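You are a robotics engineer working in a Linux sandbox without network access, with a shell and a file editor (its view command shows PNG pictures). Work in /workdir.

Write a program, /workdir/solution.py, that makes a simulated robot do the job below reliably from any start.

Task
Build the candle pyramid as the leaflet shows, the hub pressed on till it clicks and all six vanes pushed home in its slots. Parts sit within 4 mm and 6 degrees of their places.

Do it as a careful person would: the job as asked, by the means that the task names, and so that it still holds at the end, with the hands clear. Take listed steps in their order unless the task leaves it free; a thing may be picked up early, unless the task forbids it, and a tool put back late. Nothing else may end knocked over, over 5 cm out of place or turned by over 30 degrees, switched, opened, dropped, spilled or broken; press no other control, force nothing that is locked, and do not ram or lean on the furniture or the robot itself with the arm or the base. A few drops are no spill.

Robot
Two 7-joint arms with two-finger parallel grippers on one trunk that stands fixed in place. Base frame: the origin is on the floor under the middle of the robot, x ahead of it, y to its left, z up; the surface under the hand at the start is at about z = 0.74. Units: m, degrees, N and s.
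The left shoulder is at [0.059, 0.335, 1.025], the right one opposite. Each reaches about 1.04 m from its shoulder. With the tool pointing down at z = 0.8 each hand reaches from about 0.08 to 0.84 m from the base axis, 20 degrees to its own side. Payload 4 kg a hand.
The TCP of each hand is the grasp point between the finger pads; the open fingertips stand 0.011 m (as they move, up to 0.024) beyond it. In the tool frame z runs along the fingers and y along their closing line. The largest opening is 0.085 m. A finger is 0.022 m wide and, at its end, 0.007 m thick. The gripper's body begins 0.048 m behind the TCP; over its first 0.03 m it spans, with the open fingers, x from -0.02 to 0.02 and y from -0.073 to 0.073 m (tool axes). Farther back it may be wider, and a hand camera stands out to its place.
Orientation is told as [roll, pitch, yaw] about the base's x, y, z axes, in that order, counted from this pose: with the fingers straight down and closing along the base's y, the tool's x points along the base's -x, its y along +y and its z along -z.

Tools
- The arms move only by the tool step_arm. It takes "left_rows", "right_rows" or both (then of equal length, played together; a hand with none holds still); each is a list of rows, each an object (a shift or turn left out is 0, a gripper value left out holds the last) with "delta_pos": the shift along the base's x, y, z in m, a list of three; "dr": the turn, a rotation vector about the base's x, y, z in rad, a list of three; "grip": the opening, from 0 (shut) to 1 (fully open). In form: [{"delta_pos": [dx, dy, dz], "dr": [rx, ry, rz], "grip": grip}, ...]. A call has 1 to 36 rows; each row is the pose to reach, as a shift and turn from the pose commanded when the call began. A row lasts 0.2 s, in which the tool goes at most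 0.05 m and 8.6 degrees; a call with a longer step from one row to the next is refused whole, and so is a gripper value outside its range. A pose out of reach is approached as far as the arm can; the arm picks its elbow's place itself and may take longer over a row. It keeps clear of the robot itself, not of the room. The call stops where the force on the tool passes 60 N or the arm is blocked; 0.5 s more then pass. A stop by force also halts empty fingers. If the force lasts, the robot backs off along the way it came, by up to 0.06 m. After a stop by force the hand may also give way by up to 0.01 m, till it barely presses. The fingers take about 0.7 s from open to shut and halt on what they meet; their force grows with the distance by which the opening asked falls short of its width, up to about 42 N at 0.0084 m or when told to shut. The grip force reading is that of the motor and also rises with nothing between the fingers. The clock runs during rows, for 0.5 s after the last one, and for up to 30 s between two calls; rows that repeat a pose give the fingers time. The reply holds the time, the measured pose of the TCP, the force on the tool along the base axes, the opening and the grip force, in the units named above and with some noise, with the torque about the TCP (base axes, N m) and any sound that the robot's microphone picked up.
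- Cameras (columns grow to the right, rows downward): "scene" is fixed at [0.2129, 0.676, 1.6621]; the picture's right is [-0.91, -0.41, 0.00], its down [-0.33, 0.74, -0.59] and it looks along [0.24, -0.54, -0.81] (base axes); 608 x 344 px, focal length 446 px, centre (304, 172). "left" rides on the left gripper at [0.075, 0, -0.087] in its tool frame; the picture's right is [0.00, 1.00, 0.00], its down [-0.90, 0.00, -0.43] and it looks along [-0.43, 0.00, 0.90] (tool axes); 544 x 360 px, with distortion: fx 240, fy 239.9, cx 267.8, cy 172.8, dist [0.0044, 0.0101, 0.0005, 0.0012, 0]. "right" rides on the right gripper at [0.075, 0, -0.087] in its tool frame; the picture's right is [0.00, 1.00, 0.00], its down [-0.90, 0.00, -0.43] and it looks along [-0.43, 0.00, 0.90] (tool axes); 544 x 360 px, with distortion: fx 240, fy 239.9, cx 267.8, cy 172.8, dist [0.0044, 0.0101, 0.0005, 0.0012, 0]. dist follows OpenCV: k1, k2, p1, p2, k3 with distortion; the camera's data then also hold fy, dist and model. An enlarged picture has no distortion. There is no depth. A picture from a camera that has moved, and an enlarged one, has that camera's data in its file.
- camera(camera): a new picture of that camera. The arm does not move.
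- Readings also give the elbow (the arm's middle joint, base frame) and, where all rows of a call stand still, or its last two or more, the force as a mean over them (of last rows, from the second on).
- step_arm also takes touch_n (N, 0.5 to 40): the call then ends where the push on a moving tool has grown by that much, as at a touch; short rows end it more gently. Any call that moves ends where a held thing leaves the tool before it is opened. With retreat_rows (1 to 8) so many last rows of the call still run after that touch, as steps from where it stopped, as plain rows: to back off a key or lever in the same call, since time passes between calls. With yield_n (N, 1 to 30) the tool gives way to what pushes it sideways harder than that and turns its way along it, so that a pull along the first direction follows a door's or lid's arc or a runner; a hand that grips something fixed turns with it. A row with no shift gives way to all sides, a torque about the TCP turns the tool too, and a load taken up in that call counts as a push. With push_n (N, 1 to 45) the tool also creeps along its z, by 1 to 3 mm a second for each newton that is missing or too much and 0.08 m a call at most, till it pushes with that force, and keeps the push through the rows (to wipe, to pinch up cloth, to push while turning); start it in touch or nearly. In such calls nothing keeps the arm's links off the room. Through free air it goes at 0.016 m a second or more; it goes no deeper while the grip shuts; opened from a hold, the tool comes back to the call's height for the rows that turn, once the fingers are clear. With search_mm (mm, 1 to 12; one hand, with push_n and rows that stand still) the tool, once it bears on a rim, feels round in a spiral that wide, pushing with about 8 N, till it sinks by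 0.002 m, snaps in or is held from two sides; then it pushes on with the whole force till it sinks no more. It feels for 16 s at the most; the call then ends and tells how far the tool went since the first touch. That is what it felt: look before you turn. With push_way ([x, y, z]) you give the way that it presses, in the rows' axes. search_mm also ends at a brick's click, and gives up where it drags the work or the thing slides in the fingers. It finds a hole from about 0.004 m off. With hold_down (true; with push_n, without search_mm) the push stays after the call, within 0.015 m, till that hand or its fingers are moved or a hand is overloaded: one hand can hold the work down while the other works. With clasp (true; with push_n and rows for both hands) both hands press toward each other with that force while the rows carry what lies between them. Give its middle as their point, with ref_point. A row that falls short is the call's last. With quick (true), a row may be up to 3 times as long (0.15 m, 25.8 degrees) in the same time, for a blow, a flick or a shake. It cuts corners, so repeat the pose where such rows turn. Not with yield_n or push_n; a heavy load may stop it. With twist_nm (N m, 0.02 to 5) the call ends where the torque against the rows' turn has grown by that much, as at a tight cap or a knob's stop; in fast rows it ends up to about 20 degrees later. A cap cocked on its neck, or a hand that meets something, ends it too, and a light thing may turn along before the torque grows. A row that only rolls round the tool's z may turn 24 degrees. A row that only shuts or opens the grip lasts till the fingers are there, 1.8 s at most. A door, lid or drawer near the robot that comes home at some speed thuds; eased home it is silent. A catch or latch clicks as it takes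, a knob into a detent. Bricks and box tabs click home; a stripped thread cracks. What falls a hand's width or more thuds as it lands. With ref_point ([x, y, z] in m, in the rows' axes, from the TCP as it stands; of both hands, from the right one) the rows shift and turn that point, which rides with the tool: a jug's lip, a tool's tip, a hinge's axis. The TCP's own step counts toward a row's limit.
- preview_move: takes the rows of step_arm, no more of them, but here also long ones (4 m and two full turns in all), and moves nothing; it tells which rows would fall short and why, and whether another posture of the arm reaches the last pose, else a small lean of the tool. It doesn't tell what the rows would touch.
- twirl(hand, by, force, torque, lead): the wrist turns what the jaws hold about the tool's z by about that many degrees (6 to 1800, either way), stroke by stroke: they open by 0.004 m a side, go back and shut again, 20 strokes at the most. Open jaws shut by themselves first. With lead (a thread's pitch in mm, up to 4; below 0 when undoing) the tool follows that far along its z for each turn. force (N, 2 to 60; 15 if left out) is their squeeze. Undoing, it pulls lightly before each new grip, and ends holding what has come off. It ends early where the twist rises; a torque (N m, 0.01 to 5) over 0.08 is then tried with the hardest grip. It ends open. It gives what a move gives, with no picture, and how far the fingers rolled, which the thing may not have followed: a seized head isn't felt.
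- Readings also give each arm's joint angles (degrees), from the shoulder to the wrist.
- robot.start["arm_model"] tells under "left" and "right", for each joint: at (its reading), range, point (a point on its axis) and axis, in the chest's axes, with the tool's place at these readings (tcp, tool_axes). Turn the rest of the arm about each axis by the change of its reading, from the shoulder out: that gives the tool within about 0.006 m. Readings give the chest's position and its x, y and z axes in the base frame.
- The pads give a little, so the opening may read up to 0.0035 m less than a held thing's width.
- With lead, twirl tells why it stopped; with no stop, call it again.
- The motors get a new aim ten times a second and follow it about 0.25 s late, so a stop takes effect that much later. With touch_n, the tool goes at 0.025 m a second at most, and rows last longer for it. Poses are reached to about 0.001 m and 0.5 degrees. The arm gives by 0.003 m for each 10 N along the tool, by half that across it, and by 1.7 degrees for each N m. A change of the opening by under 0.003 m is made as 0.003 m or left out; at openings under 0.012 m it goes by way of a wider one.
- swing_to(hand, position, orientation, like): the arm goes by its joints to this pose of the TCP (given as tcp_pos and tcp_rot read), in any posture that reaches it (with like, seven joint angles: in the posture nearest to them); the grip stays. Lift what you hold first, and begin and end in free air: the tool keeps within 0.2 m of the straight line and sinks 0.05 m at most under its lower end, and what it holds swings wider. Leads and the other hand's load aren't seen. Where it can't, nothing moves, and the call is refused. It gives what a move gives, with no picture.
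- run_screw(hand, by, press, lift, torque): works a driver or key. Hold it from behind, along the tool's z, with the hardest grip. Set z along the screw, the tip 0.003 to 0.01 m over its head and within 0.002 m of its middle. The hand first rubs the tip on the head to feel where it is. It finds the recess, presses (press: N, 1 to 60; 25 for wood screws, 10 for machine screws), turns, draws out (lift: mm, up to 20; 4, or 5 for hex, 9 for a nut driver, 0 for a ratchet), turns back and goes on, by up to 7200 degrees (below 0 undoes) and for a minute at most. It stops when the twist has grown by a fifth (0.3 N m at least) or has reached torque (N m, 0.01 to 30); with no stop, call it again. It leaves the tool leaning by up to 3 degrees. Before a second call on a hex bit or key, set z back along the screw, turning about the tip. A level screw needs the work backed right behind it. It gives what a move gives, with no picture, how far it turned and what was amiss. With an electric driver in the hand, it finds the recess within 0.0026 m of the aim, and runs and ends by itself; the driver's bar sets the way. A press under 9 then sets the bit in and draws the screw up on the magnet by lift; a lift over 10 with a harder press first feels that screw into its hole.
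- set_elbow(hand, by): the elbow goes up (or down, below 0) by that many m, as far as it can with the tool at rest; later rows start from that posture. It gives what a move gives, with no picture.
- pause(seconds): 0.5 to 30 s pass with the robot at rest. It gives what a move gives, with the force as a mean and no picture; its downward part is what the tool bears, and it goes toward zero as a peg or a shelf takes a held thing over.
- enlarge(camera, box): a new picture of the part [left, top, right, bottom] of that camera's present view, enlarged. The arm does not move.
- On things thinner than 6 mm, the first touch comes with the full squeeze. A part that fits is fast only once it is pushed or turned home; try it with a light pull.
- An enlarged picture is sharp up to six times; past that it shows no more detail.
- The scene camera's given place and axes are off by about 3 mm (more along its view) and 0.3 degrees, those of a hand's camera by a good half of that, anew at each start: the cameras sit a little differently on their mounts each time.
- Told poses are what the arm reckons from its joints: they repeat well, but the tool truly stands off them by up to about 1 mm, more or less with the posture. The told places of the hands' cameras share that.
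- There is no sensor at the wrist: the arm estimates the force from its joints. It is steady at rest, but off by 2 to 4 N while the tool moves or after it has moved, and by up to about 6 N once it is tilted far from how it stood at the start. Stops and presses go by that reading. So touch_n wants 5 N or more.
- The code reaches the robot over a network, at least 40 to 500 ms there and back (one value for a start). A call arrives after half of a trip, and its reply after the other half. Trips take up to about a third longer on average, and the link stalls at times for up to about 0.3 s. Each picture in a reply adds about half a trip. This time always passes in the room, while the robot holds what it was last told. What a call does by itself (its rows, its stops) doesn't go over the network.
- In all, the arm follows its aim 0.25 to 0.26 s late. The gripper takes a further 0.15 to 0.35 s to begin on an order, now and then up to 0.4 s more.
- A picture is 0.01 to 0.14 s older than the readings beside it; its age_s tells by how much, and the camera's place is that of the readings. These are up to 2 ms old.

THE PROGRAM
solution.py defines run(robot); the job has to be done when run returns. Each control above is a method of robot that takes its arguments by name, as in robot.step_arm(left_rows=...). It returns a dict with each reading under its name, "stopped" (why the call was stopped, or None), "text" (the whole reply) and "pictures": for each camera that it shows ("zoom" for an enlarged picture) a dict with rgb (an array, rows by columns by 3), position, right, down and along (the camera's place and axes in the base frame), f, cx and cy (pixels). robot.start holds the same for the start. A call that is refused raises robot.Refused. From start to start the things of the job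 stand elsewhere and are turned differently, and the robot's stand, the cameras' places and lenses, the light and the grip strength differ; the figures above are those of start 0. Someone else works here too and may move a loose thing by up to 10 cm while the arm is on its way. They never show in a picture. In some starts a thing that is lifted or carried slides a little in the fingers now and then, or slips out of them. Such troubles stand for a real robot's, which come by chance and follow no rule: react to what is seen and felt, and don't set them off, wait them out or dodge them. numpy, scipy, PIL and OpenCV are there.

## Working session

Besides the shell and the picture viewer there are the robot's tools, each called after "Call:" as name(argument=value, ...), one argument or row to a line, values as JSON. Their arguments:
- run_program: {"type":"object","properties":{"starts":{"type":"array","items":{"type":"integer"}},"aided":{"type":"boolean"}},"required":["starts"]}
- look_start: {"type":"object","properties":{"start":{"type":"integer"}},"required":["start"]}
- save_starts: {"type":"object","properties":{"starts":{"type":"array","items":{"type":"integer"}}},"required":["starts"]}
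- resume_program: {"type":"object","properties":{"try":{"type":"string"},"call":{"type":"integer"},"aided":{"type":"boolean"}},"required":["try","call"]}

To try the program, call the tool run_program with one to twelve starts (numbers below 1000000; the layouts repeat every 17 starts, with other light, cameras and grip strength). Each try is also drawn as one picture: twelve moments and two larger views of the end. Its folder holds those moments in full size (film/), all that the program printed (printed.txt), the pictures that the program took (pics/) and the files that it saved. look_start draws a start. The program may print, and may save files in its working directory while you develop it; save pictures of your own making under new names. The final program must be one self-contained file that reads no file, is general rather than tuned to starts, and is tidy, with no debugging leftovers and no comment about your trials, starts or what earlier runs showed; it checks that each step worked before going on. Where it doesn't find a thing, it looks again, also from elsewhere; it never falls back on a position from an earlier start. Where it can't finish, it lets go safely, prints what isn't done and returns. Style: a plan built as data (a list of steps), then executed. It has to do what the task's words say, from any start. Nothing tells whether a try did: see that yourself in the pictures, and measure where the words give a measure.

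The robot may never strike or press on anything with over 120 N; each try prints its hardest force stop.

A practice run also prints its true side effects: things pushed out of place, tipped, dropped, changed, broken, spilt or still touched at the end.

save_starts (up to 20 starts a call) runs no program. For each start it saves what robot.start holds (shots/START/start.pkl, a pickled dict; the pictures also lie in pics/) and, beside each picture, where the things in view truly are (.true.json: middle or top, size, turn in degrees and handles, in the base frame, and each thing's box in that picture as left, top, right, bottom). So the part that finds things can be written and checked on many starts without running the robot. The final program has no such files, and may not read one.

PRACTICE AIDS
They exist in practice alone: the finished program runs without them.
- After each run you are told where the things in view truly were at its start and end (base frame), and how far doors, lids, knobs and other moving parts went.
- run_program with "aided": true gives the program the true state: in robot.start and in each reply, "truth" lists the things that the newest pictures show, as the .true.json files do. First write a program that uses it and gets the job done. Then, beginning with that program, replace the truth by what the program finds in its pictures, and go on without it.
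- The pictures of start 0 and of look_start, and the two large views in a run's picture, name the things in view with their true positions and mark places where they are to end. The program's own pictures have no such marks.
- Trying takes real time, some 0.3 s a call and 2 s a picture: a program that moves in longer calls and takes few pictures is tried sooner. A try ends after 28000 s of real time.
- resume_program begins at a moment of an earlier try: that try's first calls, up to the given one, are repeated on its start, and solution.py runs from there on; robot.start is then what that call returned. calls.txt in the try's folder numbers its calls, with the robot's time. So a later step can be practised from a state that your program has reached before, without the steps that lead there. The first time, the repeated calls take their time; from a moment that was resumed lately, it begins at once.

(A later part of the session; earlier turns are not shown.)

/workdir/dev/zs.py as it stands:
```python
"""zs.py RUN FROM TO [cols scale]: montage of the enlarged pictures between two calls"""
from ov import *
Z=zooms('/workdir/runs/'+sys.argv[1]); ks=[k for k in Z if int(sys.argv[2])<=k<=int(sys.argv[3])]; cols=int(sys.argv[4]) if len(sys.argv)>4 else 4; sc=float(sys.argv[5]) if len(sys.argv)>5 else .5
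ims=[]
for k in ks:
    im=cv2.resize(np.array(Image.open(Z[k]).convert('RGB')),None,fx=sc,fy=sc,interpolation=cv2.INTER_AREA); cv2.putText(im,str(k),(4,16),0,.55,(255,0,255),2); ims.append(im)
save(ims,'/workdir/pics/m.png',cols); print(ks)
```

View /workdir/pics/m.png

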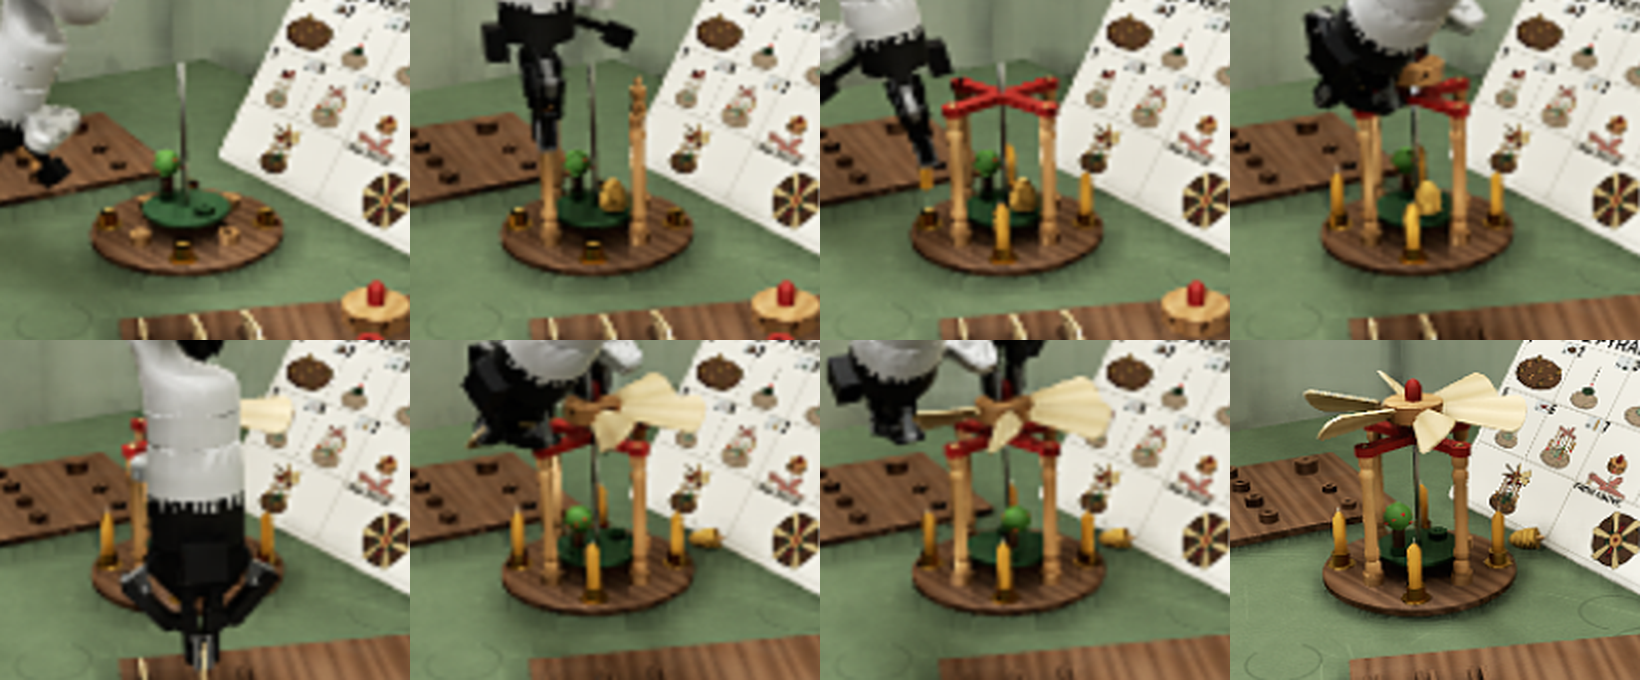

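```bash
cd /workdir; sed -n 1,360p src/s8_job.py
```

```text
# ---------------------------------------------------------------- building

PATIENCE = 12
# Shut fingers that stand no wider than this hold nothing.
EMPTY = 1.2 * MM
# The push down on the hub that keeps the base from sliding off under it while a vane is pushed in.
BEARING_DOWN = 18
# A vane that firm pushes move no farther counts as home if it is measured this near to it.
HOME = 1.4 * MM
# How far to the side of a slot's measured middle the tang is tried, one after the other.
PROBES = np.array([0, 1.1, -1.1, 2.1, -2.1, 0.5, -0.5]) * MM


def shifted_about(pose, *distances):
    return [moved(pose, [x, y, 0]) for distance in distances for x, y in ring(distance, int(distance / MM))]


def flat_between(pads, pose):
    """The pose of a vane that is pinched by its faces, to which it may have flipped over as the fingers shut on its edges."""
    normal, heart = pads[:3, 1] * np.copysign(1, pads[:3, 1] @ pose[:3, 2]), (inverse(pose) @ pads)[0, 3]
    middle = pose @ shift(heart)
    aside = (pads - middle)[:3, 3] @ normal
    if angle(normal, pose[:3, 2]) < 8 and abs(aside) < 0.004:
        return pose
    return moved(aligned(middle, normal), aside * normal) @ shift(-heart)


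class Handler(Planner):
    """Picks parts up, carries them and lets them go."""

    def holder(self):
        return next((arm for arm in self.arms if arm.held), None)

    @staticmethod
    def grasp_of(arm):
        return Grasp(inverse(arm.grip), arm.width)

    def onward(self, arm, step):
        """The way by which the arm can build in the part that it holds, if any. A vane has to be held by the faces of its wide end."""
        if step.kind == "vane" and (arm.width > GRASPS["vane"][0].width or inverse(arm.grip)[0, 3] < 0.065):
            return None
        return self.way_to_seat(arm, step, self.grasp_of(arm), *self.choices(step, arm.held), arm.pose, arm.joints)

    def fetch(self, step):
        """Picks up a part for the step, a stray one first, and returns the arm that holds it."""
        parts = [thing for thing in self.things if thing.kind == step.kind and not thing.built]
        for part in parts:
            if not part.sure:
                self.inspect(part)
        strays, kept = [part for part in parts if not part.host], [part for part in parts if part.host]
        for group in [[stray] for stray in strays] + [kept] * bool(kept):
            if any(self.pick_up(planner, step, group) for planner in (self.direct_plans, self.relay_plans, self.shift_plans)):
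                return self.holder()
            if group != kept and (self.failures < 6 or self.failures % 2):
                self.drag(group[0])
        if strays:
            self.clear_round(strays[0])
        (strays or kept)[0].sure = False
        raise Trouble(f"no grasp of the {step.kind} is free")

    def pick_up(self, planner, step, parts):
        """Lifts one of the parts by the best of a planner's ways, and tells whether there was one."""
        plans = [plan for arm in self.arms for plan in itertools.islice(planner(arm, step, parts), 2)]
        if plans:
            _, arm, part, grasp = min(plans, key=lambda plan: plan[0])
            self.park(self.other(arm))
            self.grasp(arm, part, grasp)
            self.lift(arm)
        return bool(plans)

    def lift(self, arm):
        """Lifts the held part. One that slides till it hangs by its thin end is put back for a better grasp."""
        part, tool, opening = arm.held, arm.pose, arm.opening
        part.origin = part.pose
        self.slide(arm, moved(tool, UP * LIFT), stride=0.008)
        self.check_hold(arm)
        if arm.opening < opening - 0.004 and not self.failures:
            self.slide(arm, tool, stride=0.005, touch_n=6)
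            part.pose, part.sure = part.origin, False
            self.let_go(arm)
            raise Trouble(f"the {part.kind} has slid in the fingers")

    def drag(self, part):
        """Draws a part that no grasp can get at into the open, if there is a way, and has the step begun anew then."""
        plans = [plan for arm in self.arms for plan in itertools.islice(self.drag_plans(arm, part), 3)]
        if plans:
            _, arm, tool, by, gone = min(plans, key=lambda plan: plan[0])
            self.park(self.other(arm))
            self.shut_empty(arm)
            self.travel(arm, backed(tool, APPROACH))
            self.slide(arm, backed(tool, 0.01))
            self.slide(arm, moved(tool, -UP * 0.003), stride=0.003, touch_n=6)
            shares = np.linspace(0, 1, 4 + int(length(by) / 0.008))
            self.step({arm: [moved(arm.pose, by * share) for share in shares]}, push_n=7, push_way=[0, 0, -1])
            part.pose, part.sure = moved(part.pose, gone), False
            self.slide(arm, moved(arm.pose, UP * LIFT), stride=0.006)
            raise Trouble(f"the {part.kind} has to be grasped anew")

    def clear_round(self, part):
        """Takes the nearest part of a tray that may be in the way of a stray one aside, and has the step begun anew then."""
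        apart = {thing: length((thing.middle() - part.middle())[:2]) for thing in self.things if thing.host and not thing.built}
        for thing in sorted(apart, key=apart.get):
            if apart[thing] < 0.07 + part.shape.reach and self.pick_up(self.shift_plans, None, [thing]):
                self.set_down(self.holder())
                raise Trouble(f"the {part.kind} has to be grasped anew")

    def grasp(self, arm, part, grasp):
        self.set_fingers(arm, grasp.width + grasp.room)
        self.travel(arm, backed(part.pose @ grasp.pose, APPROACH))
        loose = freedom([2.5, 2.5, 1], [2, 2, 2], shift(*part.middle()))
        part.sure = self.measure(part, [self.look(arm, part.corners())], loose, 0.007)
        if not part.sure:
            (part.host or part).sure = False
            raise Trouble(f"the {part.kind} is not where it was")
        tool = part.pose @ grasp.pose
        self.slide(arm, backed(tool, 0.6 * APPROACH))
        if self.slide(arm, tool, touch_n=10) and length(arm.pose[:3, 3] - tool[:3, 3]) > 0.003:
            part.sure = False
            arm.blocked.append(tool)
            self.slide(arm, backed(tool, APPROACH))
            raise Trouble(f"something is in the way of the fingers at the {part.kind}")
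        if grasp.sink:
            self.slide(arm, moved(tool, -UP * grasp.sink))
        self.set_fingers(arm, 0)
        if not max(grasp.width - 0.009, EMPTY) < arm.opening < grasp.width + 0.006:
            part.sure = False
            self.let_go(arm)
            raise Trouble(f"the fingers missed the {part.kind}")
        arm.held, arm.grip, arm.width, arm.setbacks, part.host = part, inverse(grasp.pose), grasp.width, 0, None

    @staticmethod
    def check_hold(arm):
        if arm.opening < EMPTY:
            raise Trouble(f"the {arm.held.kind} is not in the fingers")

    def shut_empty(self, arm):
        """Shuts the fingers in free air. If they catch something, they open again."""
        self.set_fingers(arm, 0)
        if arm.opening > EMPTY:
            self.set_fingers(arm, arm.opening + ROOM_TO_LET_GO)
            raise Trouble("something is between the fingers")

    def let_go(self, arm):
        """Opens the fingers a little and draws them back."""
        arm.held = None
        self.set_fingers(arm, arm.opening + ROOM_TO_LET_GO)
        self.slide(arm, backed(arm.pose, APPROACH))

    def find_in_hand(self, arm, views):
        """Measures how the held part sits in the fingers, in which it may have slid or swung."""
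        part, pads = arm.held, backed(arm.pose, -0.012)
        if part.kind == "vane" and arm.opening < 2 * GRASPS["vane"][0].width:
            self.relocate(part, flat_between(pads, part.pose))
        sight = unit(part.middle() - views[0].camera[:3, 3])
        slips = [moved(part.pose, pads[:3, 1] * aside * MM) for aside in (-1.5, 1.5, -3, 3)]
        slips += [moved(part.pose, sight * far * MM) for far in (-4, 4, -8, 8) if len(views) > 1]
        down = unit(pads[:3, 1] * pads[2, 1] - UP)
        slides = [0 * down] + [way * far * MM for way in [pads[:3, 2]] + [down] * (angle(down, pads[:3, 2]) > 20) for far in (8, 17, 26)]
        slips += [moved(pads @ turn("y", swing) @ inverse(pads) @ part.pose, by)
                  for swing, by in itertools.product(sorted(range(-45, 46, 9), key=abs), slides)]
        firm = freedom([1, 0.4, 1], [0.7, 0.6, 1], pads) if part.kind in ("post", "candle") else None
        if not self.measure(part, views, freedom([2.5, 0.5, 2.5], [1.5, 4, 2], pads), 0.007, slips, firm):
            raise Trouble(f"the {part.kind} is not seen in the fingers")

    def second_look(self, arm, views):
        """Adds the other hand's picture of the held part to the views."""
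        views = self.peer(self.other(arm), arm.held, 0.04, views)
        self.park(self.other(arm))
        return views

    def hand_over(self, giver, step):
        """Passes the held part to the other hand and returns that arm, or else lays it down for a new grasp."""
        part, taker = giver.held, self.other(giver)
        self.park(taker)
        self.find_in_hand(giver, [self.look(giver, part.corners())])
        meeting = self.meeting(giver, step, part, self.grasp_of(giver), giver.pose, giver.joints)
        if not meeting:
            self.set_down(giver)
            raise Trouble(f"the {part.kind} has to be grasped anew")
        self.play(giver, meeting[1])
        self.check_hold(giver)
        views = [self.look(giver, part.corners())]
        self.find_in_hand(giver, self.second_look(giver, views) if self.failures else views)
        self.grasp(taker, part, meeting[0])
        self.let_go(giver)
        self.park(giver)
        return taker

    def go_to_seat(self, arm, step, seats, things):
        """Carries the held part in front of the best of the seats, and returns that."""
        way = self.way_to_seat(arm, step, self.grasp_of(arm), seats, things, arm.pose, arm.joints, ahead=False)
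        if not way:
            if step.host == "hub" and self.failures:
                arm.blocked.extend(self.seat_pose(step, np.array(seats)) @ inverse(arm.grip))
            raise Trouble(f"there is no free way for the {step.kind}")
        self.play(arm, way[1])
        self.check_hold(arm)
        return way[0]

    def bring(self, arm, step, seats, things, sight):
        """Goes in front of a seat and sights it, anew if the part turns out to have slid, and returns the seat."""
        for again in range(4):
            seat, grip = self.go_to_seat(arm, step, seats, things), arm.grip
            sight(seat, again)
            by, rotation = between(grip, arm.grip)
            if length(by) < 0.0045 and length(rotation) < 0.07:
                return seat
        raise Trouble(f"the {step.kind} keeps sliding in the fingers")

    def set_down(self, arm):
        """Lays the held part on a free place of the table from which it can be taken up again."""
        part, step, things = arm.held, Step(arm.held.kind, None, [], 0.005), self.without(arm.held)
        best, places = -1, None
        for option in self.spare_places(arm):
            way = best < 2 and self.way_to_seat(arm, step, self.grasp_of(arm), option, things, arm.pose, arm.joints, ahead=False)
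            if way and (prospects := self.prospects(part, way[0])) > best:
                best, places = prospects, option
        note("place", part.kind, best, places and show(places[0]))
        if not places:
            raise Trouble(f"there is no free place for the {part.kind}")
        place = self.go_to_seat(arm, step, places, things)
        self.slide(arm, place @ inverse(arm.grip), stride=0.005, touch_n=6)
        part.sure = False
        self.let_go(arm)


class Stacker(Handler):
    """Builds in the parts that go in from above."""

    @staticmethod
    def play_of(host):
        if host.kind == "base":
            return freedom([2, 2, 0.5], [0.1, 0.1, 1], host.pose)
        return freedom([1, 1, 0.5], [2, 2, 5], host.pose)

    def true_up(self, turntable):
        """Measures how the turntable is turned and how it leans."""
        views, start = self.look_round(turntable, 0.005), aligned(turntable.pose, UP)
        match = fit_turned("turntable", start, views, lambda pose: self.play_of(turntable), self.without(turntable), 0.006)
        if match.quality < SEEN:
            self.first("base").sure = False
            raise Trouble("the turntable is not where it was")
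        self.relocate(turntable, match.pose)
        cross = self.first("cross")
        if cross.built:
            self.measure(cross, views, freedom([1, 1, 1], [0.5, 0.5, 1], cross.pose))

    def sight(self, arm, host, seat, twice):
        """Measures the held part and what takes it in one picture, and in one of the other hand's where that helps."""
        part, base = arm.held, self.first("base")
        around = carry(host.pose @ seat, [(x, y, 0.01) for x, y in ring(0.08 if part.kind in ("turntable", "cross") else 0.05, 8)])
        corners = part.corners()
        views = [self.look(arm, np.r_[corners[corners[:, 2] < corners[:, 2].min() + 0.1], around])]
        if twice or abs(unit(views[0].camera[:3, 3] - part.middle()) @ part.pose[:3, 2]) > 0.9:
            views = self.second_look(arm, views)
        self.find_in_hand(arm, views)
        if part.kind == "hub":
            cross = self.first("cross")
            match = fit(cross.shape, cross.pose, views, freedom([2, 2, 0.5], [0.3, 0.3, 1], cross.pose), self.without(cross))
            base.sure = match.quality >= SEEN
            self.relocate(base, moved(base.pose, base.sure * (match.pose - cross.pose)[:3, 3]))
        else:
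            base.sure = self.measure(host, views, self.play_of(host), 0.005, shifted_about(host.pose, 0.007))
        if not base.sure:
            raise Trouble(f"the {host.kind} is not where it was")

    def thread(self, arm, tool):
        """Slips the cross over the tip of the shaft and leads it down to the posts."""
        turntable, cross = self.first("turntable"), arm.held
        self.measure(turntable, [self.look(arm, turntable.corners())], self.play_of(turntable))
        tip = carry(turntable.pose, UP * SHAFT_TOP * MM)
        over = moved(tool, tip - carry(tool @ arm.grip, cross.shape.middle) + UP * CROSS_TOP * MM / 2)
        self.slide(arm, moved(over, UP * 0.004))
        return not (self.slide(arm, moved(over, -UP * 0.008), stride=0.003, touch_n=6)
                    or self.slide(arm, moved(tool, UP * 0.016), stride=0.005, touch_n=8))

    def lower(self, arm, step, seat, feel):
        """Lowers the held part into its seat, and tells whether it got there.

        If told to feel, it feels round for the seat, and is content with a part that has entered and can sink by itself.
        """
        tool = self.seat_pose(step, seat) @ inverse(arm.grip)
        if not (self.thread(arm, tool) if step.kind == "cross" else self.steer(arm, moved(tool, UP * (step.depth + 0.004)), touch_n=10)):
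            return False
        self.heard = ""
        self.slide(arm, moved(tool, UP * (-0.006 if step.pushes else 0.0005)), stride=0.003, touch_n=8)
        self.check_hold(arm)
        note("touch", step.kind, (arm.pose[:3, 3] - tool[:3, 3]) / MM)
        entered = (TENON * MM if step.kind == "cross" else step.depth) - 0.005
        if feel and (arm.pose - tool)[2, 3] > entered:
            self.step({arm: [arm.pose] * 8}, push_n=10, push_way=[0, 0, -1], search_mm=3)
        if (arm.pose - tool)[2, 3] > (entered if feel else min(entered, 0.006)):
            return False
        place = arm.pose
        for force in step.pushes:
            self.step({arm: [moved(place, UP * (arm.pose - place)[2, 3])] * 8}, push_n=force, push_way=[0, 0, -1])
            note("pushed", step.kind, force, (arm.pose[:3, 3] - tool[:3, 3]) / MM, self.heard)
            if "snap" in self.heard if step.kind == "hub" else (arm.pose - tool)[2, 3] < 0.001:
                break
        self.slide(arm, moved(place, UP * (arm.pose - place)[2, 3]))
        if step.kind == "hub" and "snap" not in self.heard:
            self.flaws.append("the hub's click")
        return feel or step.kind == "hub" or (arm.pose - tool)[2, 3] < 0.0035

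    def has_entered(self, arm, seat):
        """Whether the held part is clearly seen in its seat, so that it will stand when it is let go."""
        part, loose = arm.held, freedom([1.5] * 3, [1.5, 6, 1.5], backed(arm.pose, -0.012))
        match = fit(part.shape, part.pose, [self.look(arm, part.corners())], loose, self.without(part), 0.007)
        return match.quality > (SEEN + WELL_SEEN) / 2 and length((match.pose - seat)[:3, 3]) < 0.0035

    def build_in(self, arm, step):
        """Sets the held part into a seat from above, lets go, and checks that it sits there."""
        part, host = arm.held, self.first(step.host)
        for attempt in range(4):
            seat = self.bring(arm, step, *self.choices(step, part), lambda seat, again: self.sight(arm, host, seat, again or attempt % 2))
            if self.lower(arm, step, seat, feel=attempt > 0) and (step.pushes or self.has_entered(arm, host.pose @ seat)):
                break
            self.slide(arm, moved(arm.pose, UP * (step.depth + step.hover - (part.pose - host.pose @ seat)[2, 3])), stride=0.008)
        else:
            raise Trouble(f"the {step.kind} does not go into its seat")
        self.let_go(arm)
        views = [self.look(arm, part.corners())]
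        part.pose = host.pose @ seat
        loose = freedom([0.7, 0.7, 2], [1.5, 1.5, 2], part.pose)
        part.sure = self.measure(part, views, loose) or self.measure(part, self.look_round(part, 0.01), loose)
        note("left at", show(inverse(host.pose @ seat) @ part.pose))
        if not part.sure:
            raise Trouble(f"the {step.kind} does not sit in its seat")
        part.host, part.built = host, True


class Builder(Stacker):
    """Fits the vanes, works through the plan, and sets right what goes wrong."""

    def __init__(self, robot):
        super().__init__(robot)
        self.anchor, self.unladen, self.aside, self.flaws, self.second_tries = None, 0.0, 0.3 * MM, [], []

    def gauge_hub(self, views, loose, strays=(0.006,)):
        """Measures the hub. Where it stands farther out than the shaft's play lets it, the base has slid."""
        hub, base, before = self.first("hub"), self.first("base"), self.first("hub").pose
        if not self.measure(hub, views, loose, 0.007, shifted_about(before, *strays)):
            base.sure = False
            raise Trouble("the hub is not where it was")
        pose, off = hub.pose, (hub.pose - self.first("cross").pose)[:3, 3] * [1, 1, 0]
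        self.relocate(hub, before)
        self.relocate(base, moved(base.pose, unit(off) * max(length(off) - SHAFT_PLAY * MM, 0)))
        self.turn_rotor_to(pose)

    def gauge_rotor(self, arm):
        """Measures the hub with the vanes that it has, however it has turned."""
        hub, *vanes = self.rotor()
        self.relocate(hub, upright(*hub.pose[:3, 3], heading(hub.pose[:3, 0])))
        views = [self.look(arm, carry(hub.pose, [(x, y, 0.013) for x, y in ring(0.12 if vanes else 0.04, 12)]))]
        self.gauge_hub(views, freedom([2, 2, 0.5], [0.5, 0.5, 1], hub.pose), (0.006, 0.014, 0.022))
        if vanes:
            self.turn_rotor_to(hub.pose @ turn("z", self.turn_of_blades(views)))
        else:
```

```bash
cd /workdir; sed -n 361,710p src/s8_job.py
```

```text
            loose = freedom([0.5] * 3, [0.5, 0.5, 2.5], hub.pose)
            fits = [fit(TURNS["hub"][0], hub.pose @ turn("z", yaw), views, loose, self.without(hub), 0.003) for yaw in range(-30, 30, 6)]
            self.turn_rotor_to(max(fits, key=lambda match: max(match.quality - 0.25, 0.01) * match.count).pose)

    def turn_of_blades(self, views):
        """Looks for a vane all round the hub, and returns the turn that lays those of the model on those that are seen."""
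        hub, *vanes = self.rotor()
        first, yaws = heading(vanes[0].pose[:3, 0]), np.arange(-180, 180, 6)
        poses = [hub.pose @ turn("z", yaw) @ inverse(hub.pose) @ vanes[0].pose for yaw in yaws]
        fits = [fit(vanes[0].shape, pose, views, freedom([0.7] * 3, [1, 2.2, 2.2], pose), self.without(*vanes), 0.007) for pose in poses]
        worth = np.array([(match.quality - 0.25) * match.count for match in fits])
        errors = np.array([wrapped(heading(match.pose[:3, 0]) - first - yaw) for match, yaw in zip(fits, yaws)])
        slots = (np.arange(len(yaws))[:, None] + [round((heading(vane.pose[:3, 0]) - first) / 6) for vane in vanes]) % len(yaws)
        best = np.argmax(worth[slots].sum(axis=1) - np.minimum(abs(yaws), 60) / 12)
        return yaws[best] + np.average(errors[slots[best]], weights=worth[slots[best]].clip(0.01))

    def turn_rotor_to(self, pose):
        """Moves the hub in the model, and turns the turntable along."""
        hub, turntable = self.first("hub"), self.first("turntable")
        self.relocate(turntable, turntable.pose @ turn("z", heading(pose[:3, 0]) - heading(hub.pose[:3, 0])))
        self.relocate(hub, pose)

    def take_knob(self, arm, hold):
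        """Brings the open fingers round the hub's knob."""
        hub = self.first("hub")
        offset = hold[:3, 3] - hub.pose[:3, 3]
        self.set_fingers(arm, KNOB + ROOM_TO_GRASP)
        self.travel(arm, backed(hold, 0.06))
        self.gauge_rotor(arm)
        hold = moved(hold, hub.pose[:3, 3] + offset - hold[:3, 3])
        self.slide(arm, backed(hold, 0.03))
        if self.slide(arm, hold, touch_n=8) and (arm.pose - hold)[2, 3] > 0.003:
            raise Trouble("something is in the way of the fingers at the hub")

    def turn_rotor(self, arm, degrees):
        """Turns the hub by its knob, stroke by stroke, and leaves the open fingers as they stood."""
        hub, rest, strokes = self.first("hub"), arm.pose, int(np.ceil(abs(degrees) / 65)) * (abs(degrees) > 3)
        axis = shift(*hub.pose[:3, 3])

        def arc(first, last):
            yaws = np.linspace(first, last, int(abs(last - first) / 6.5) + 2)[1:]
            return [axis @ turn("z", yaw) @ inverse(axis) @ rest for yaw in yaws]

        yaw, stroke = 0, degrees / max(strokes, 1)
        first = -stroke if arm.follow(arm.joints, arc(0, -stroke)) else 0
        for _ in range(strokes):
            self.step({arm: arc(yaw, first)})
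            self.set_fingers(arm, KNOB - 0.003)
            self.step({arm: arc(first, first + stroke)})
            self.turn_rotor_to(hub.pose @ turn("z", stroke))
            self.set_fingers(arm, KNOB + ROOM_TO_LET_GO)
            yaw = first + stroke
        self.step({arm: arc(yaw, 0)})

    def sight_hub(self, vane):
        """Measures the hub in a picture of each hand, and returns these."""
        hub = self.first("hub")
        views = [self.look(arm, np.r_[hub.corners(), vane.corners()]) for arm in self.arms]
        self.gauge_hub(views, freedom([2, 2, 1], [1, 1, 3], hub.pose))
        return views

    def standing_out(self, vane, seat):
        """Measures how far a vane that is at its slot, or in it, is from home. One that is let go shows how the hub is turned."""
        views, hub, best = self.sight_hub(vane), self.first("hub"), None
        for yaw in (0, -5, 5, -10, 10, -15, 15) if vane.built else (0,):
            for out in (0, 6, 12, 18) if not best or best.quality < WELL_SEEN else ():
                pose = hub.pose @ turn("z", yaw) @ seat @ shift(out * MM)
                match = fit(vane.shape, pose, views, freedom([2.5, 1, 1], [2, 3, 3], pose @ shift(0.01)), self.without(vane), 0.01)
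                best = match if not best or match.quality > best.quality else best
        if best.quality < SEEN:
            raise Trouble("the vane is not at its slot")
        if vane.built:
            self.turn_rotor_to(hub.pose @ turn("z", heading(best.pose[:3, 0]) - heading((hub.pose @ seat)[:3, 0])))
        self.relocate(vane, best.pose)
        note("vane rel", (inverse(hub.pose @ seat) @ vane.pose)[:3, 3] / MM, np.degrees(between(np.eye(4), inverse(hub.pose @ seat) @ vane.pose)[1]), "%.2f" % best.quality, "yaw %.1f" % heading(hub.pose[:3, 0]))
        return (inverse(hub.pose @ seat) @ vane.pose)[0, 3]

    def strayed(self, holder):
        """How far to the side the hand on the hub is from where it took hold."""
        return (holder.pose - self.anchor)[:3, 3] * [1, 1, 0]

    def bear_down(self, holder, force):
        """Has the hand on the hub press down that hard."""
        for _ in range(3):
            missing = np.clip(force - (holder.force[2] - self.unladen), -20, 20)
            if abs(missing) > 5:
                self.step({holder: [moved(holder.pose, -UP * missing * 0.45 * MM * share) for share in (0.25, 0.5, 0.75, 1)]})

    def press(self, arm, goal, way, limit):
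        """Drives a hand toward the goal till it pushes that hard, while the other one keeps the hub in its place.

        Both arms give under the push, so they are steered against that, and are then let back together.
        The pushing hand yields to a force from the side. Returns the push that was reached.
        """
        holder, calm = self.other(arm), arm.force
        rest, given = holder.pose, {hand: np.zeros(6) for hand in self.arms}
        for _ in range(30):
            target, strayed = moved(goal, (holder.pose - rest)[:3, 3]), self.strayed(holder)
            left, push = (target - arm.pose)[:3, 3] @ way, (calm - arm.force) @ way
            note("press", "%.1f mm %.1f N" % (left / MM, push), "side %.1f" % length(np.cross(calm - arm.force, way)), "hub", strayed / MM, "down %.0f" % (holder.force[2] - self.unladen))
            if left < 0.001 or push > limit:
                break
            side, stride = arm.force - calm + push * way, min(left, 0.003)
            back = strayed * (length(strayed) > 0.0007) + way * stride / 2 * (push > 5)
            aims = {arm: moved(target, unit(side) * 0.0005 * max(length(side) - 2.5, 0) - way * (left - stride)),
                    holder: moved(rest, (holder.pose - rest)[:3, 3] - back) if length(back) else holder.pose}
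            if self.step({hand: [aim] * 2 for hand, aim in aims.items()})["stopped"]:
                given = {hand: np.zeros(6) for hand in self.arms}
                break
            for hand, aim in aims.items():
                given[hand] += np.concatenate(between(hand.pose, aim))
        if push > 4 or length(self.strayed(holder)) > 0.003:
            back = np.r_[self.strayed(holder), 0, 0, 0]
            self.step({hand: [moved(hand.pose, *np.split(-(given[hand] + back) * share, 2)) for share in np.linspace(0.2, 1, 5)]
                       for hand in self.arms})
        note("eased", arm.force - calm, holder.force, (holder.pose - self.anchor)[:3, 3] / MM)
        self.bear_down(holder, BEARING_DOWN)
        return push

    def find_slot(self, arm, step, seat):
        """Feels for the slot with the held vane under a light push, and returns how far from home it is then."""
        vane, out = arm.held, self.way_out(step, seat)
        try:
            for aside in self.aside + PROBES:
                front = seat @ shift(step.depth + 0.0025, 0, aside)
                for _ in range(3):
                    if length((vane.pose - self.seat_pose(step, front))[:3, 3]) > 0.0008:
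                        self.steer(arm, self.seat_pose(step, front) @ inverse(arm.grip))
                        self.find_in_hand(arm, self.sight_hub(vane))
                note("TRY", aside / MM, (inverse(self.seat_pose(step, seat)) @ vane.pose)[:3, 3] / MM)
                for force in (10, 19):
                    self.press(arm, self.seat_pose(step, front) @ shift(-0.011) @ inverse(arm.grip), -out, force)
                    self.check_hold(arm)
                    left = self.standing_out(vane, seat)
                    if left < step.depth - 0.005:
                        self.aside = (self.aside + (inverse(self.seat_pose(step, seat)) @ vane.pose)[2, 3]) / 2 + 0.1 * MM
                        return left
                    if left > step.depth - 0.002:
                        break
            raise Trouble("the vane does not go into its slot")
        except Trouble:
            self.slide(arm, moved(arm.pose, out * 0.025))
            raise

    def push_home(self, arm, step, vane, slot):
        """Pushes a vane by its end with the shut fingers till it is measured to be home."""
        left = self.standing_out(vane, slot)
        self.shut_empty(arm)
        for attempt, force in enumerate(step.pushes):
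            route = self.route(arm, *vane.pose @ shift(0.008) @ [*np.roll(PUSHERS[:3], -attempt, axis=0), *PUSHERS[3:]])
            if not route:
                break
            self.play(arm, route)
            push = self.press(arm, moved(arm.pose, -vane.pose[:3, 0] * (left + 0.022)), -vane.pose[:3, 0], force)
            self.slide(arm, moved(arm.pose, vane.pose[:3, 0] * 0.02))
            before, left = left, self.standing_out(vane, slot)
            if push > 22 and (left < 0.0005 or (attempt and before - 0.0004 < left < HOME)):
                break
        vane.pose, vane.sure = self.seat_pose(step, slot), left < HOME
        if vane.sure:
            self.second_tries = []

    @contextlib.contextmanager
    def hub_held(self, holder, step, slots, station):
        """Has a hand turn the nearest of the slots to the station's heading and hold the hub, and gives that slot."""
        hub = self.first("hub")
        self.take_knob(holder, self.on_knob(holder, [station + 90])[1])
        turns = [(wrapped(station - heading(self.way_out(step, slot))), slot) for slot in slots]
        degrees, slot = min(turns, key=lambda option: abs(option[0]))
        self.turn_rotor(holder, degrees)
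        self.set_fingers(holder, 0)
        self.unladen = holder.force[2]
        try:
            self.bear_down(holder, BEARING_DOWN)
            self.anchor = holder.pose
            self.gauge_hub([self.look(holder, hub.corners())], freedom([1.5, 1.5, 0.5], [0.5, 0.5, 3], hub.pose))
            yield slot
        finally:
            self.bear_down(holder, 0)
            self.let_go(holder)

    def slot_in(self, arm, step):
        """One hand holds the hub, while the other pushes its vane in as far as the grip bears, and then home."""
        vane, way = arm.held, self.onward(arm, step)
        if not way:
            raise Trouble("there is no free way for the vane")
        if arm.sign * arm.pose[1, 3] < 0:
            self.park(arm)
        station = heading(self.way_out(step, way[0]))
        with self.hub_held(self.other(arm), step, self.free_seats(step), station) as slot:
            seat = self.bring(arm, step, [slot @ own for own in SYMMETRIES["vane"]], self.without(vane),
                              lambda *_: self.find_in_hand(arm, self.sight_hub(vane)))
            arm.grip = arm.grip @ inverse(seat) @ slot
            vane.pose = arm.pose @ arm.grip
            left, out = self.find_slot(arm, step, slot), self.way_out(step, slot)
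            self.press(arm, moved(arm.pose, -out * (left + 0.004)), -out, 29)
            arm.held, vane.host, vane.built, vane.sure, vane.pose = None, self.first("hub"), True, False, self.seat_pose(step, slot)
            self.second_tries = [(arm, step, vane, slot, station + off) for off in (-12, 12, 0)]
            self.set_fingers(arm, arm.width + ROOM_TO_LET_GO)
            self.slide(arm, moved(arm.pose, out * (VANE_LENGTH * MM + 0.048 - (arm.pose - vane.pose)[:3, 3] @ out)))
            self.push_home(arm, step, vane, slot)

    def push_again(self, arm, step, vane, slot, station):
        """Takes up a vane that is in its slot, but was not seen to get home."""
        self.take_stock()
        self.park(arm)
        self.shut_empty(arm)
        with self.hub_held(self.other(arm), step, [slot], station):
            self.look_from(arm, vane.pose @ shift(0.04) @ PUSHERS)
            self.push_home(arm, step, vane, slot)

    def line_up(self):
        """Turns the finished rotor till the figures stand in line with two posts, as the leaflet shows them."""
        holds = {arm: self.on_knob(arm, range(0, 360, 30)) for arm in self.arms}
        arm = min(holds, key=lambda arm: holds[arm][0])
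        self.park(self.other(arm))
        self.park(arm)
        self.take_knob(arm, holds[arm][1])
        self.turn_rotor(arm, wrapped(heading(self.first("base").pose[:3, 0]) - heading(self.first("turntable").pose[:3, 0]), 90))
        self.let_go(arm)
        self.gauge_rotor(arm)

    def look_over(self, kinds):
        """Checks from all round that the parts of these kinds still sit where they were built in."""
        fence, views = Thing("fence", self.first("base").pose, Shape([Lathe("wood", [(0, 125), (250, 145)])])), []
        for arm in self.arms:
            self.park(arm)
        self.things.append(fence)
        try:
            for arm in self.arms:
                views = self.peer(arm, fence, 0, self.peer(arm, fence, 0, views))
                self.park(arm)
        finally:
            self.things.remove(fence)
        self.measure(self.first("turntable"), views, self.play_of(self.first("turntable")))
        for part in [thing for thing in self.things if thing.kind in kinds and views]:
            if self.is_gone(part, views) and self.is_gone(part, self.look_round(part, 0.02)):
                self.things.remove(part)
                raise Trouble(f"a {part.kind} has left its seat")

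    def is_gone(self, part, views):
        """Whether the views show the place of a built part without it, however its carrier has turned."""
        axis = part.host.pose
        for yaw in sorted(range(-20, 21, 4), key=abs) if part.host.kind != "base" else (0,):
            pose = axis @ turn("z", yaw) @ inverse(axis) @ part.pose
            match = fit(part.shape, pose, views, freedom([2] * 3, [2] * 3, pose), self.without(part), 0.007)
            note("audit", part.kind, yaw, "%.2f" % match.quality, match.count)
            if match.quality > 0.27 or match.count < 60:
                return False
        return True

    # ---- the whole job

    def to_do(self):
        """The steps of the plan that are not done."""
        built = collections.Counter(thing.kind for thing in self.things if thing.built)
        return [step for k, step in enumerate(PLAN) if [other.kind for other in PLAN[:k]].count(step.kind) >= built[step.kind]]

    def stage(self):
        return self.surveyed, len(self.to_do())

    def take_stock(self):
        """Looks for the base or a tray that may have been moved, and for the parts that have gone astray."""
        missing = collections.Counter(step.kind for step in PLAN) - collections.Counter(thing.kind for thing in self.things)
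        doubtful = [thing for thing in self.things if thing.kind in FURNITURE and not thing.sure]
        views = self.overview() if missing or doubtful else []
        for thing in doubtful:
            self.locate(thing, views)
        for kind in missing.elements():
            self.spot(kind, views)

    def give_up_on(self, part):
        """A part that slipped out close to where it was picked up is looked for there first; else it is struck from the model."""
        if part.origin is not None and length((part.pose - part.origin)[:3, 3]) < 0.06:
            part.pose, part.sure, part.origin = part.origin, False, None
        else:
            self.things.remove(part)

    def recover(self, wanted):
        """Takes note of a lost part and takes both hands out of the way.

        A held part is laid down unless it is of the wanted kind, and also if its grasp keeps giving trouble.
        """
        for arm in self.arms:
            if arm.held:
                self.set_fingers(arm, 0)
                if arm.opening < EMPTY or self.other(arm).held:
                    part, arm.held = arm.held, None
                    if self.other(arm).held is not part:
                        self.give_up_on(part)
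        for arm in sorted(self.arms, key=lambda arm: bool(arm.held)):
            arm.setbacks += 1
            if arm.held and (arm.held.kind != wanted or arm.setbacks > 3):
                self.set_down(arm)
            elif not arm.held and arm.opening < WIDEST - 0.02:
                self.set_fingers(arm, arm.opening + ROOM_TO_LET_GO)
            self.park(arm)

    def carry_out(self, step):
        self.take_stock()
        if step.host == "turntable":
            self.true_up(self.first("turntable"))
        if step.closes_in and not self.holder():
            self.look_over(step.closes_in)
        arm = self.holder() or self.fetch(step)
        if not self.onward(arm, step):
            arm = self.hand_over(arm, step)
        (self.slot_in if step.host == "hub" else self.build_in)(arm, step)

    def work(self):
        """Works through the plan till it is done, or till one step has failed too often."""
        failures, trouble = collections.Counter(), None
        while failures[self.stage()] < PATIENCE:
            steps, stage = self.to_do(), self.stage()
            self.failures = failures[stage]
            try:
                if trouble:
                    self.recover(steps[0].kind if steps else None)
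                trouble = None
                if not self.surveyed:
                    self.survey()
                elif self.second_tries:
                    self.push_again(*self.second_tries.pop())
                elif steps:
                    self.carry_out(steps[0])
                else:
                    self.take_stock()
                    self.line_up()
                    self.look_over(("tree", "skep", "candle", "vane"))
                    return
            except Trouble as latest:
                trouble = latest
                failures[stage] += 1
        print(f"Given up: {trouble}.")

    def finish(self):
        """Leaves the hands empty and clear."""
        for _ in range(3):
            with contextlib.suppress(Trouble):
                return self.recover(None)


def run(robot):
    builder = Builder(robot)
    builder.work()
    builder.finish()
    left = collections.Counter(step.kind for step in builder.to_do())
    flaws = builder.flaws + ["a vane's last millimetres" for thing in builder.things if thing.built and not thing.sure]
    if left or flaws:
        print("Not done:", ", ".join([f"{count} x {kind}" for kind, count in left.items()] + flaws))
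```

```bash
cd /workdir; awk '$2>760 && $2<1100 {printf "%s:%s%s ", $1, int($2), ($4=="enlarge"?"E":$4=="swing_to"?"W":"")}' runs/049_start139/calls.txt | fold -w 200 | head -30; head -3 runs/049_start139/calls.txt
```

```text
387:760 388:761 389:762 390:762E 391:762E 392:764 393:764 394:765E 395:765E 396:766 397:767 398:768 399:769 400:770 401:772 402:772E 403:772E 404:773 405:774 406:775 407:776 408:777 409:778 410:779 41
1:781 412:782 413:784 414:784E 415:784E 416:786 417:789 418:790 419:791 420:792 421:793 422:794 423:795 424:796 425:797 426:798 427:799 428:800 429:801 430:802 431:803 432:805 433:806 434:808 435:809 
436:809E 437:809E 438:811 439:812 440:813 441:814 442:815 443:816 444:817 445:818 446:819 447:820 448:821 449:822 450:823 451:824 452:825 453:827 454:828 455:830 456:831 457:832 458:833E 459:833E 460:
835 461:836 462:837 463:838 464:839 465:840 466:841 467:842 468:843 469:844 470:845 471:846 472:847 473:848 474:849 475:850 476:851 477:853 478:854 479:856 480:856E 481:856E 482:858 483:859 484:861 48
5:867 486:868 487:869 488:872 489:872E 490:874 491:876 492:877 493:879 494:881 495:885 496:887 497:887E 498:891 499:893 500:893 501:895 502:897 503:898 504:901 505:902 506:904 507:905 508:905E 509:909
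 510:909E 511:909E 512:910 513:910E 514:911E 515:912 516:913 517:914 518:915 519:916 520:917 521:918E 522:918E 523:919 524:920 525:921 526:922 527:923 528:924 529:925 530:927 531:928 532:930 533:930E 
534:930E 535:932 536:935 537:936 538:937 539:938 540:939 541:940 542:941 543:942 544:943 545:944 546:945 547:946 548:947E 549:947E 550:949 551:950 552:951 553:952 554:953 555:954 556:955 557:956 558:9
57 559:958 560:959 561:960 562:961 563:962 564:963 565:964 566:965 567:966 568:968 569:969 570:971 571:972 572:972E 573:972E 574:974 575:976 576:977 577:979 578:984 579:986 580:987 581:990 582:990E 58
3:992 584:994 585:995 586:997 587:999 588:1003 589:1004 590:1004E 591:1008 592:1010 593:1012 594:1013 595:1015 596:1017 597:1019 598:1020 599:1022 600:1023 601:1024 602:1025 603:1027 604:1028 605:1028
E 606:1033 607:1035 608:1035E 609:1035E 610:1041 611:1042 612:1043 613:1044 614:1044E 615:1044E 616:1045 617:1046 618:1047 619:1048 620:1048E 621:1048E 622:1050 623:1051 624:1052 625:1053 626:1053E 62
7:1053E 628:1054 629:1055 630:1056 631:1057 632:1058 633:1060 634:1060E 635:1060E 636:1062 637:1063 638:1064 639:1065 640:1065E 641:1066E 642:1067 643:1068 644:1069 645:1070 646:1071 647:1072 648:1073
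 649:1074 650:1075 651:1077 652:1078 653:1080 654:1080E 655:1080E 656:1082 657:1083 658:1084 659:1085 660:1086 661:1087 662:1088 663:1089 664:1090 665:1091 666:1092 667:1093 668:1094 669:1096 670:1097
 671:1098 672:1099E 673:1099E 1 1.0 s step_arm
2 5.3 s swing_to
3 6.3 s step_arm
```

```bash
cd /workdir/dev; python3 zs.py 049_start139 330 500 6 .48
```

```text
[330, 333, 335, 338, 340, 344, 350, 360, 363, 371, 382, 384, 385, 390, 391, 394, 395, 402, 403, 414, 415, 436, 437, 458, 459, 480, 481, 489, 497]
```

View /workdir/pics/m.png

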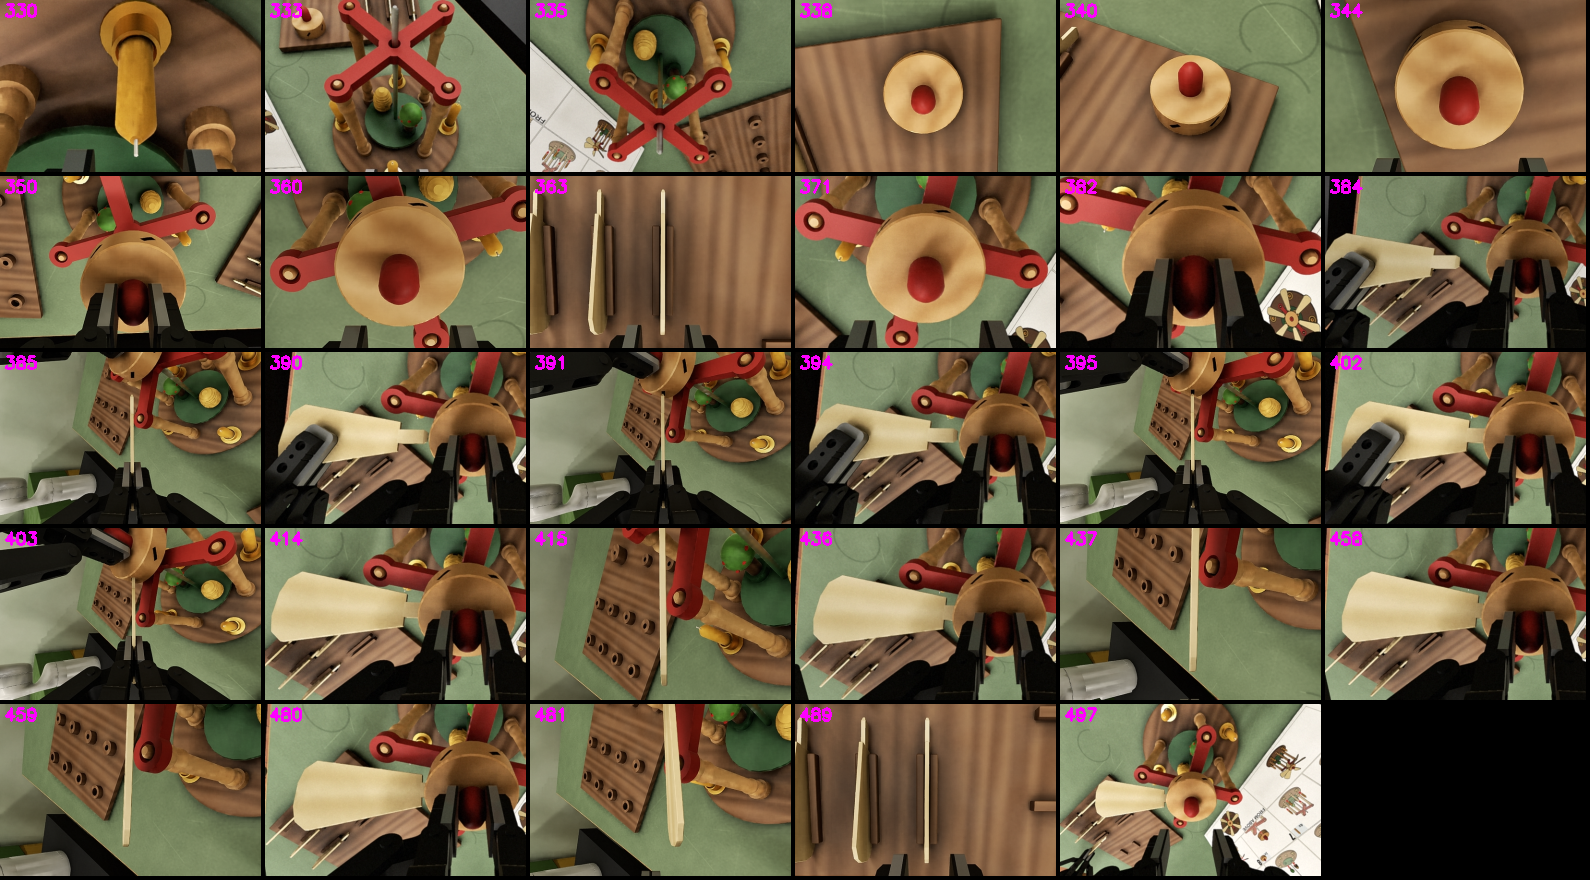

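```bash
cd /workdir/dev; python3 zs.py 049_start139 497 680 6 .48
```

```text
[497, 508, 510, 511, 513, 514, 521, 522, 533, 534, 548, 549, 572, 573, 582, 590, 605, 608, 609, 614, 615, 620, 621, 626, 627, 634, 635, 640, 641, 654, 655, 672, 673]
```

View /workdir/pics/m.png

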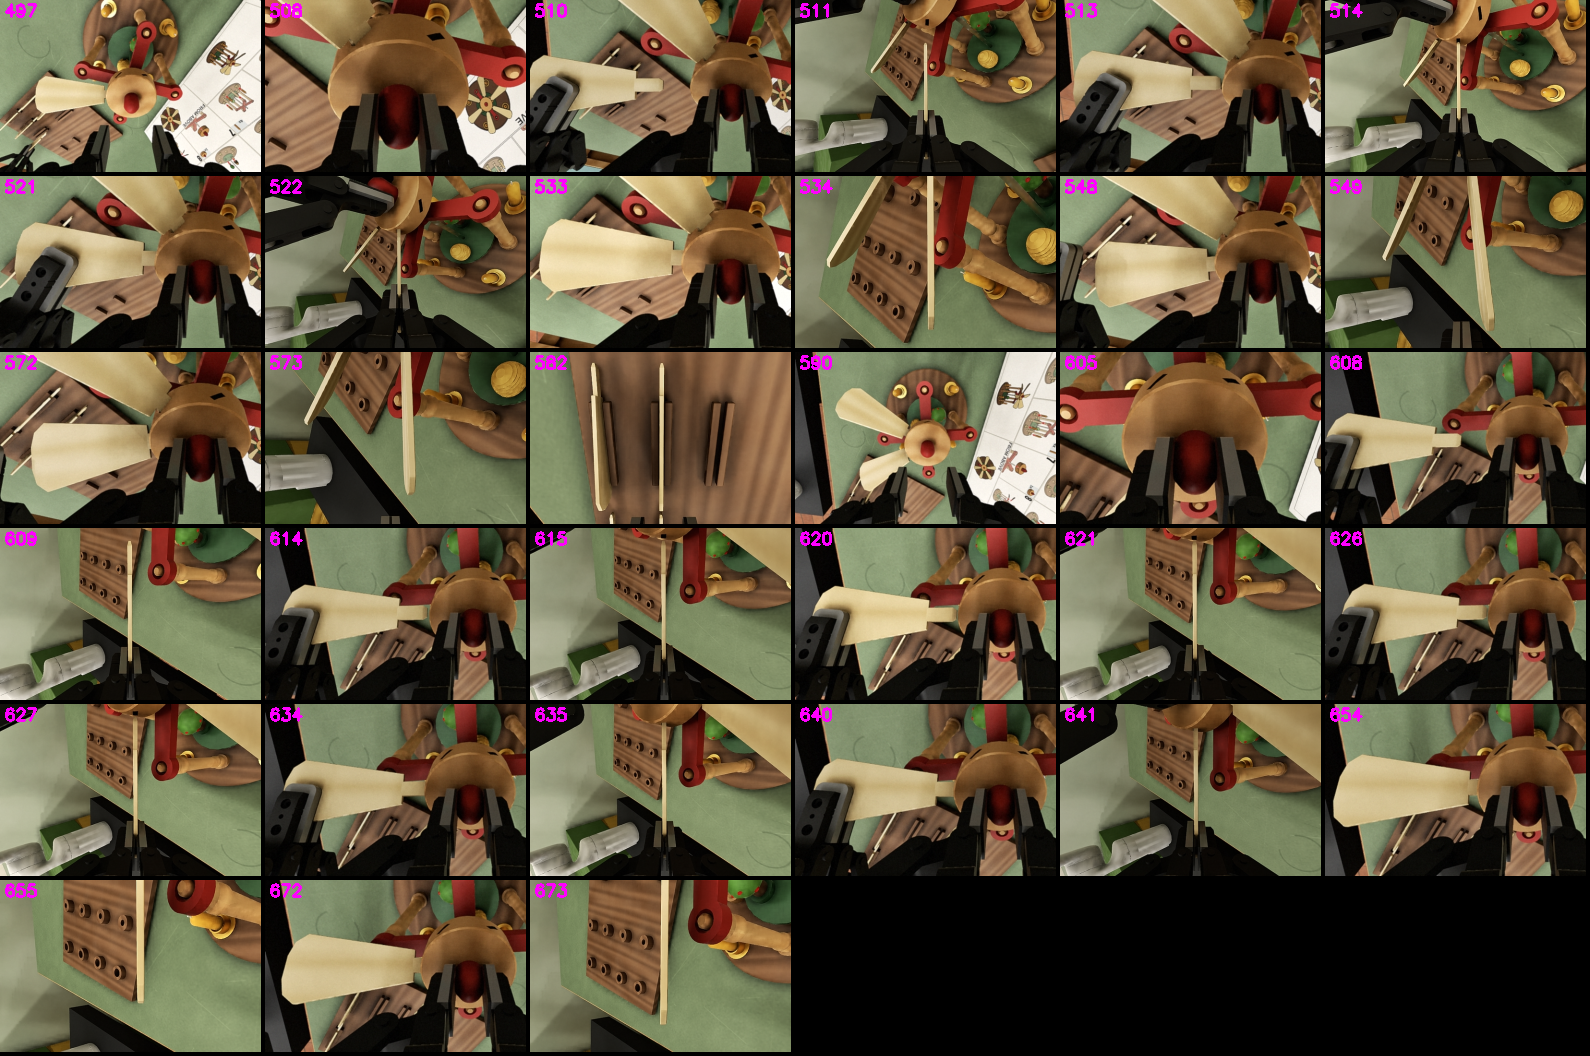

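```bash
cd /workdir/dev; ls ../runs/049_start139/pics | sed 's/^[0-9]*_//' | sort | uniq -c; awk '$2>1100 && $2<1260 {printf "%s:%s%s ", $1, int($2), ($4=="enlarge"?"E":$4=="swing_to"?"W":"")}' ../runs/049_start139/calls.txt | fold -w 200 | head -30;  python3 zs.py 049_start139 672 860 6 .48
```

```text
      1 left.json
      1 left.png
      1 right.json
      1 right.png
      1 scene.json
      1 scene.png
    239 zoom.json
    239 zoom.png
674:1101 675:1102 676:1103 677:1104 678:1105 679:1106 680:1107 681:1108 682:1109 683:1110 684:1111 685:1112 686:1113 687:1114 688:1115 689:1116 690:1117 691:1119 692:1119E 693:1119E 694:1124 695:1125 
696:1126 697:1127 698:1128 699:1129 700:1130 701:1131 702:1132 703:1133 704:1134 705:1135 706:1136 707:1137 708:1138 709:1139 710:1139E 711:1140E 712:1142 713:1143 714:1145 715:1146 716:1153 717:1154 
718:1155 719:1158 720:1158E 721:1160 722:1162 723:1164 724:1165 725:1167 726:1171 727:1172 728:1172E 729:1176 730:1178 731:1180 732:1182 733:1184 734:1185 735:1186 736:1187 737:1188 738:1190 739:1190E
 740:1195 741:1196 742:1196E 743:1197E 744:1198 745:1199 746:1200 747:1201 748:1201E 749:1201E 750:1203 751:1204 752:1205 753:1206 754:1206E 755:1206E 756:1207 757:1208 758:1209 759:1210 760:1210E 761
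:1211E 762:1212 763:1213 764:1214 765:1215 766:1216 767:1217 768:1218E 769:1218E 770:1219 771:1220 772:1221 773:1223 774:1223E 775:1223E 776:1225 777:1226 778:1227 779:1228 780:1229 781:1230 782:1231 
783:1232 784:1233 785:1235 786:1236 787:1236E 788:1236E 789:1238 790:1240 791:1241 792:1242 793:1243 794:1244 795:1245 796:1246 797:1247 798:1248 799:1249 800:1250 801:1251 802:1252 803:1253 804:1253E
 805:1254E 806:1256 807:1257 808:1258 809:1259 [672, 673, 692, 693, 710, 711, 720, 728, 739, 742, 743, 748, 749, 754, 755, 760, 761, 768, 769, 774, 775, 787, 788, 804, 805, 822, 823, 839, 840, 860]
```

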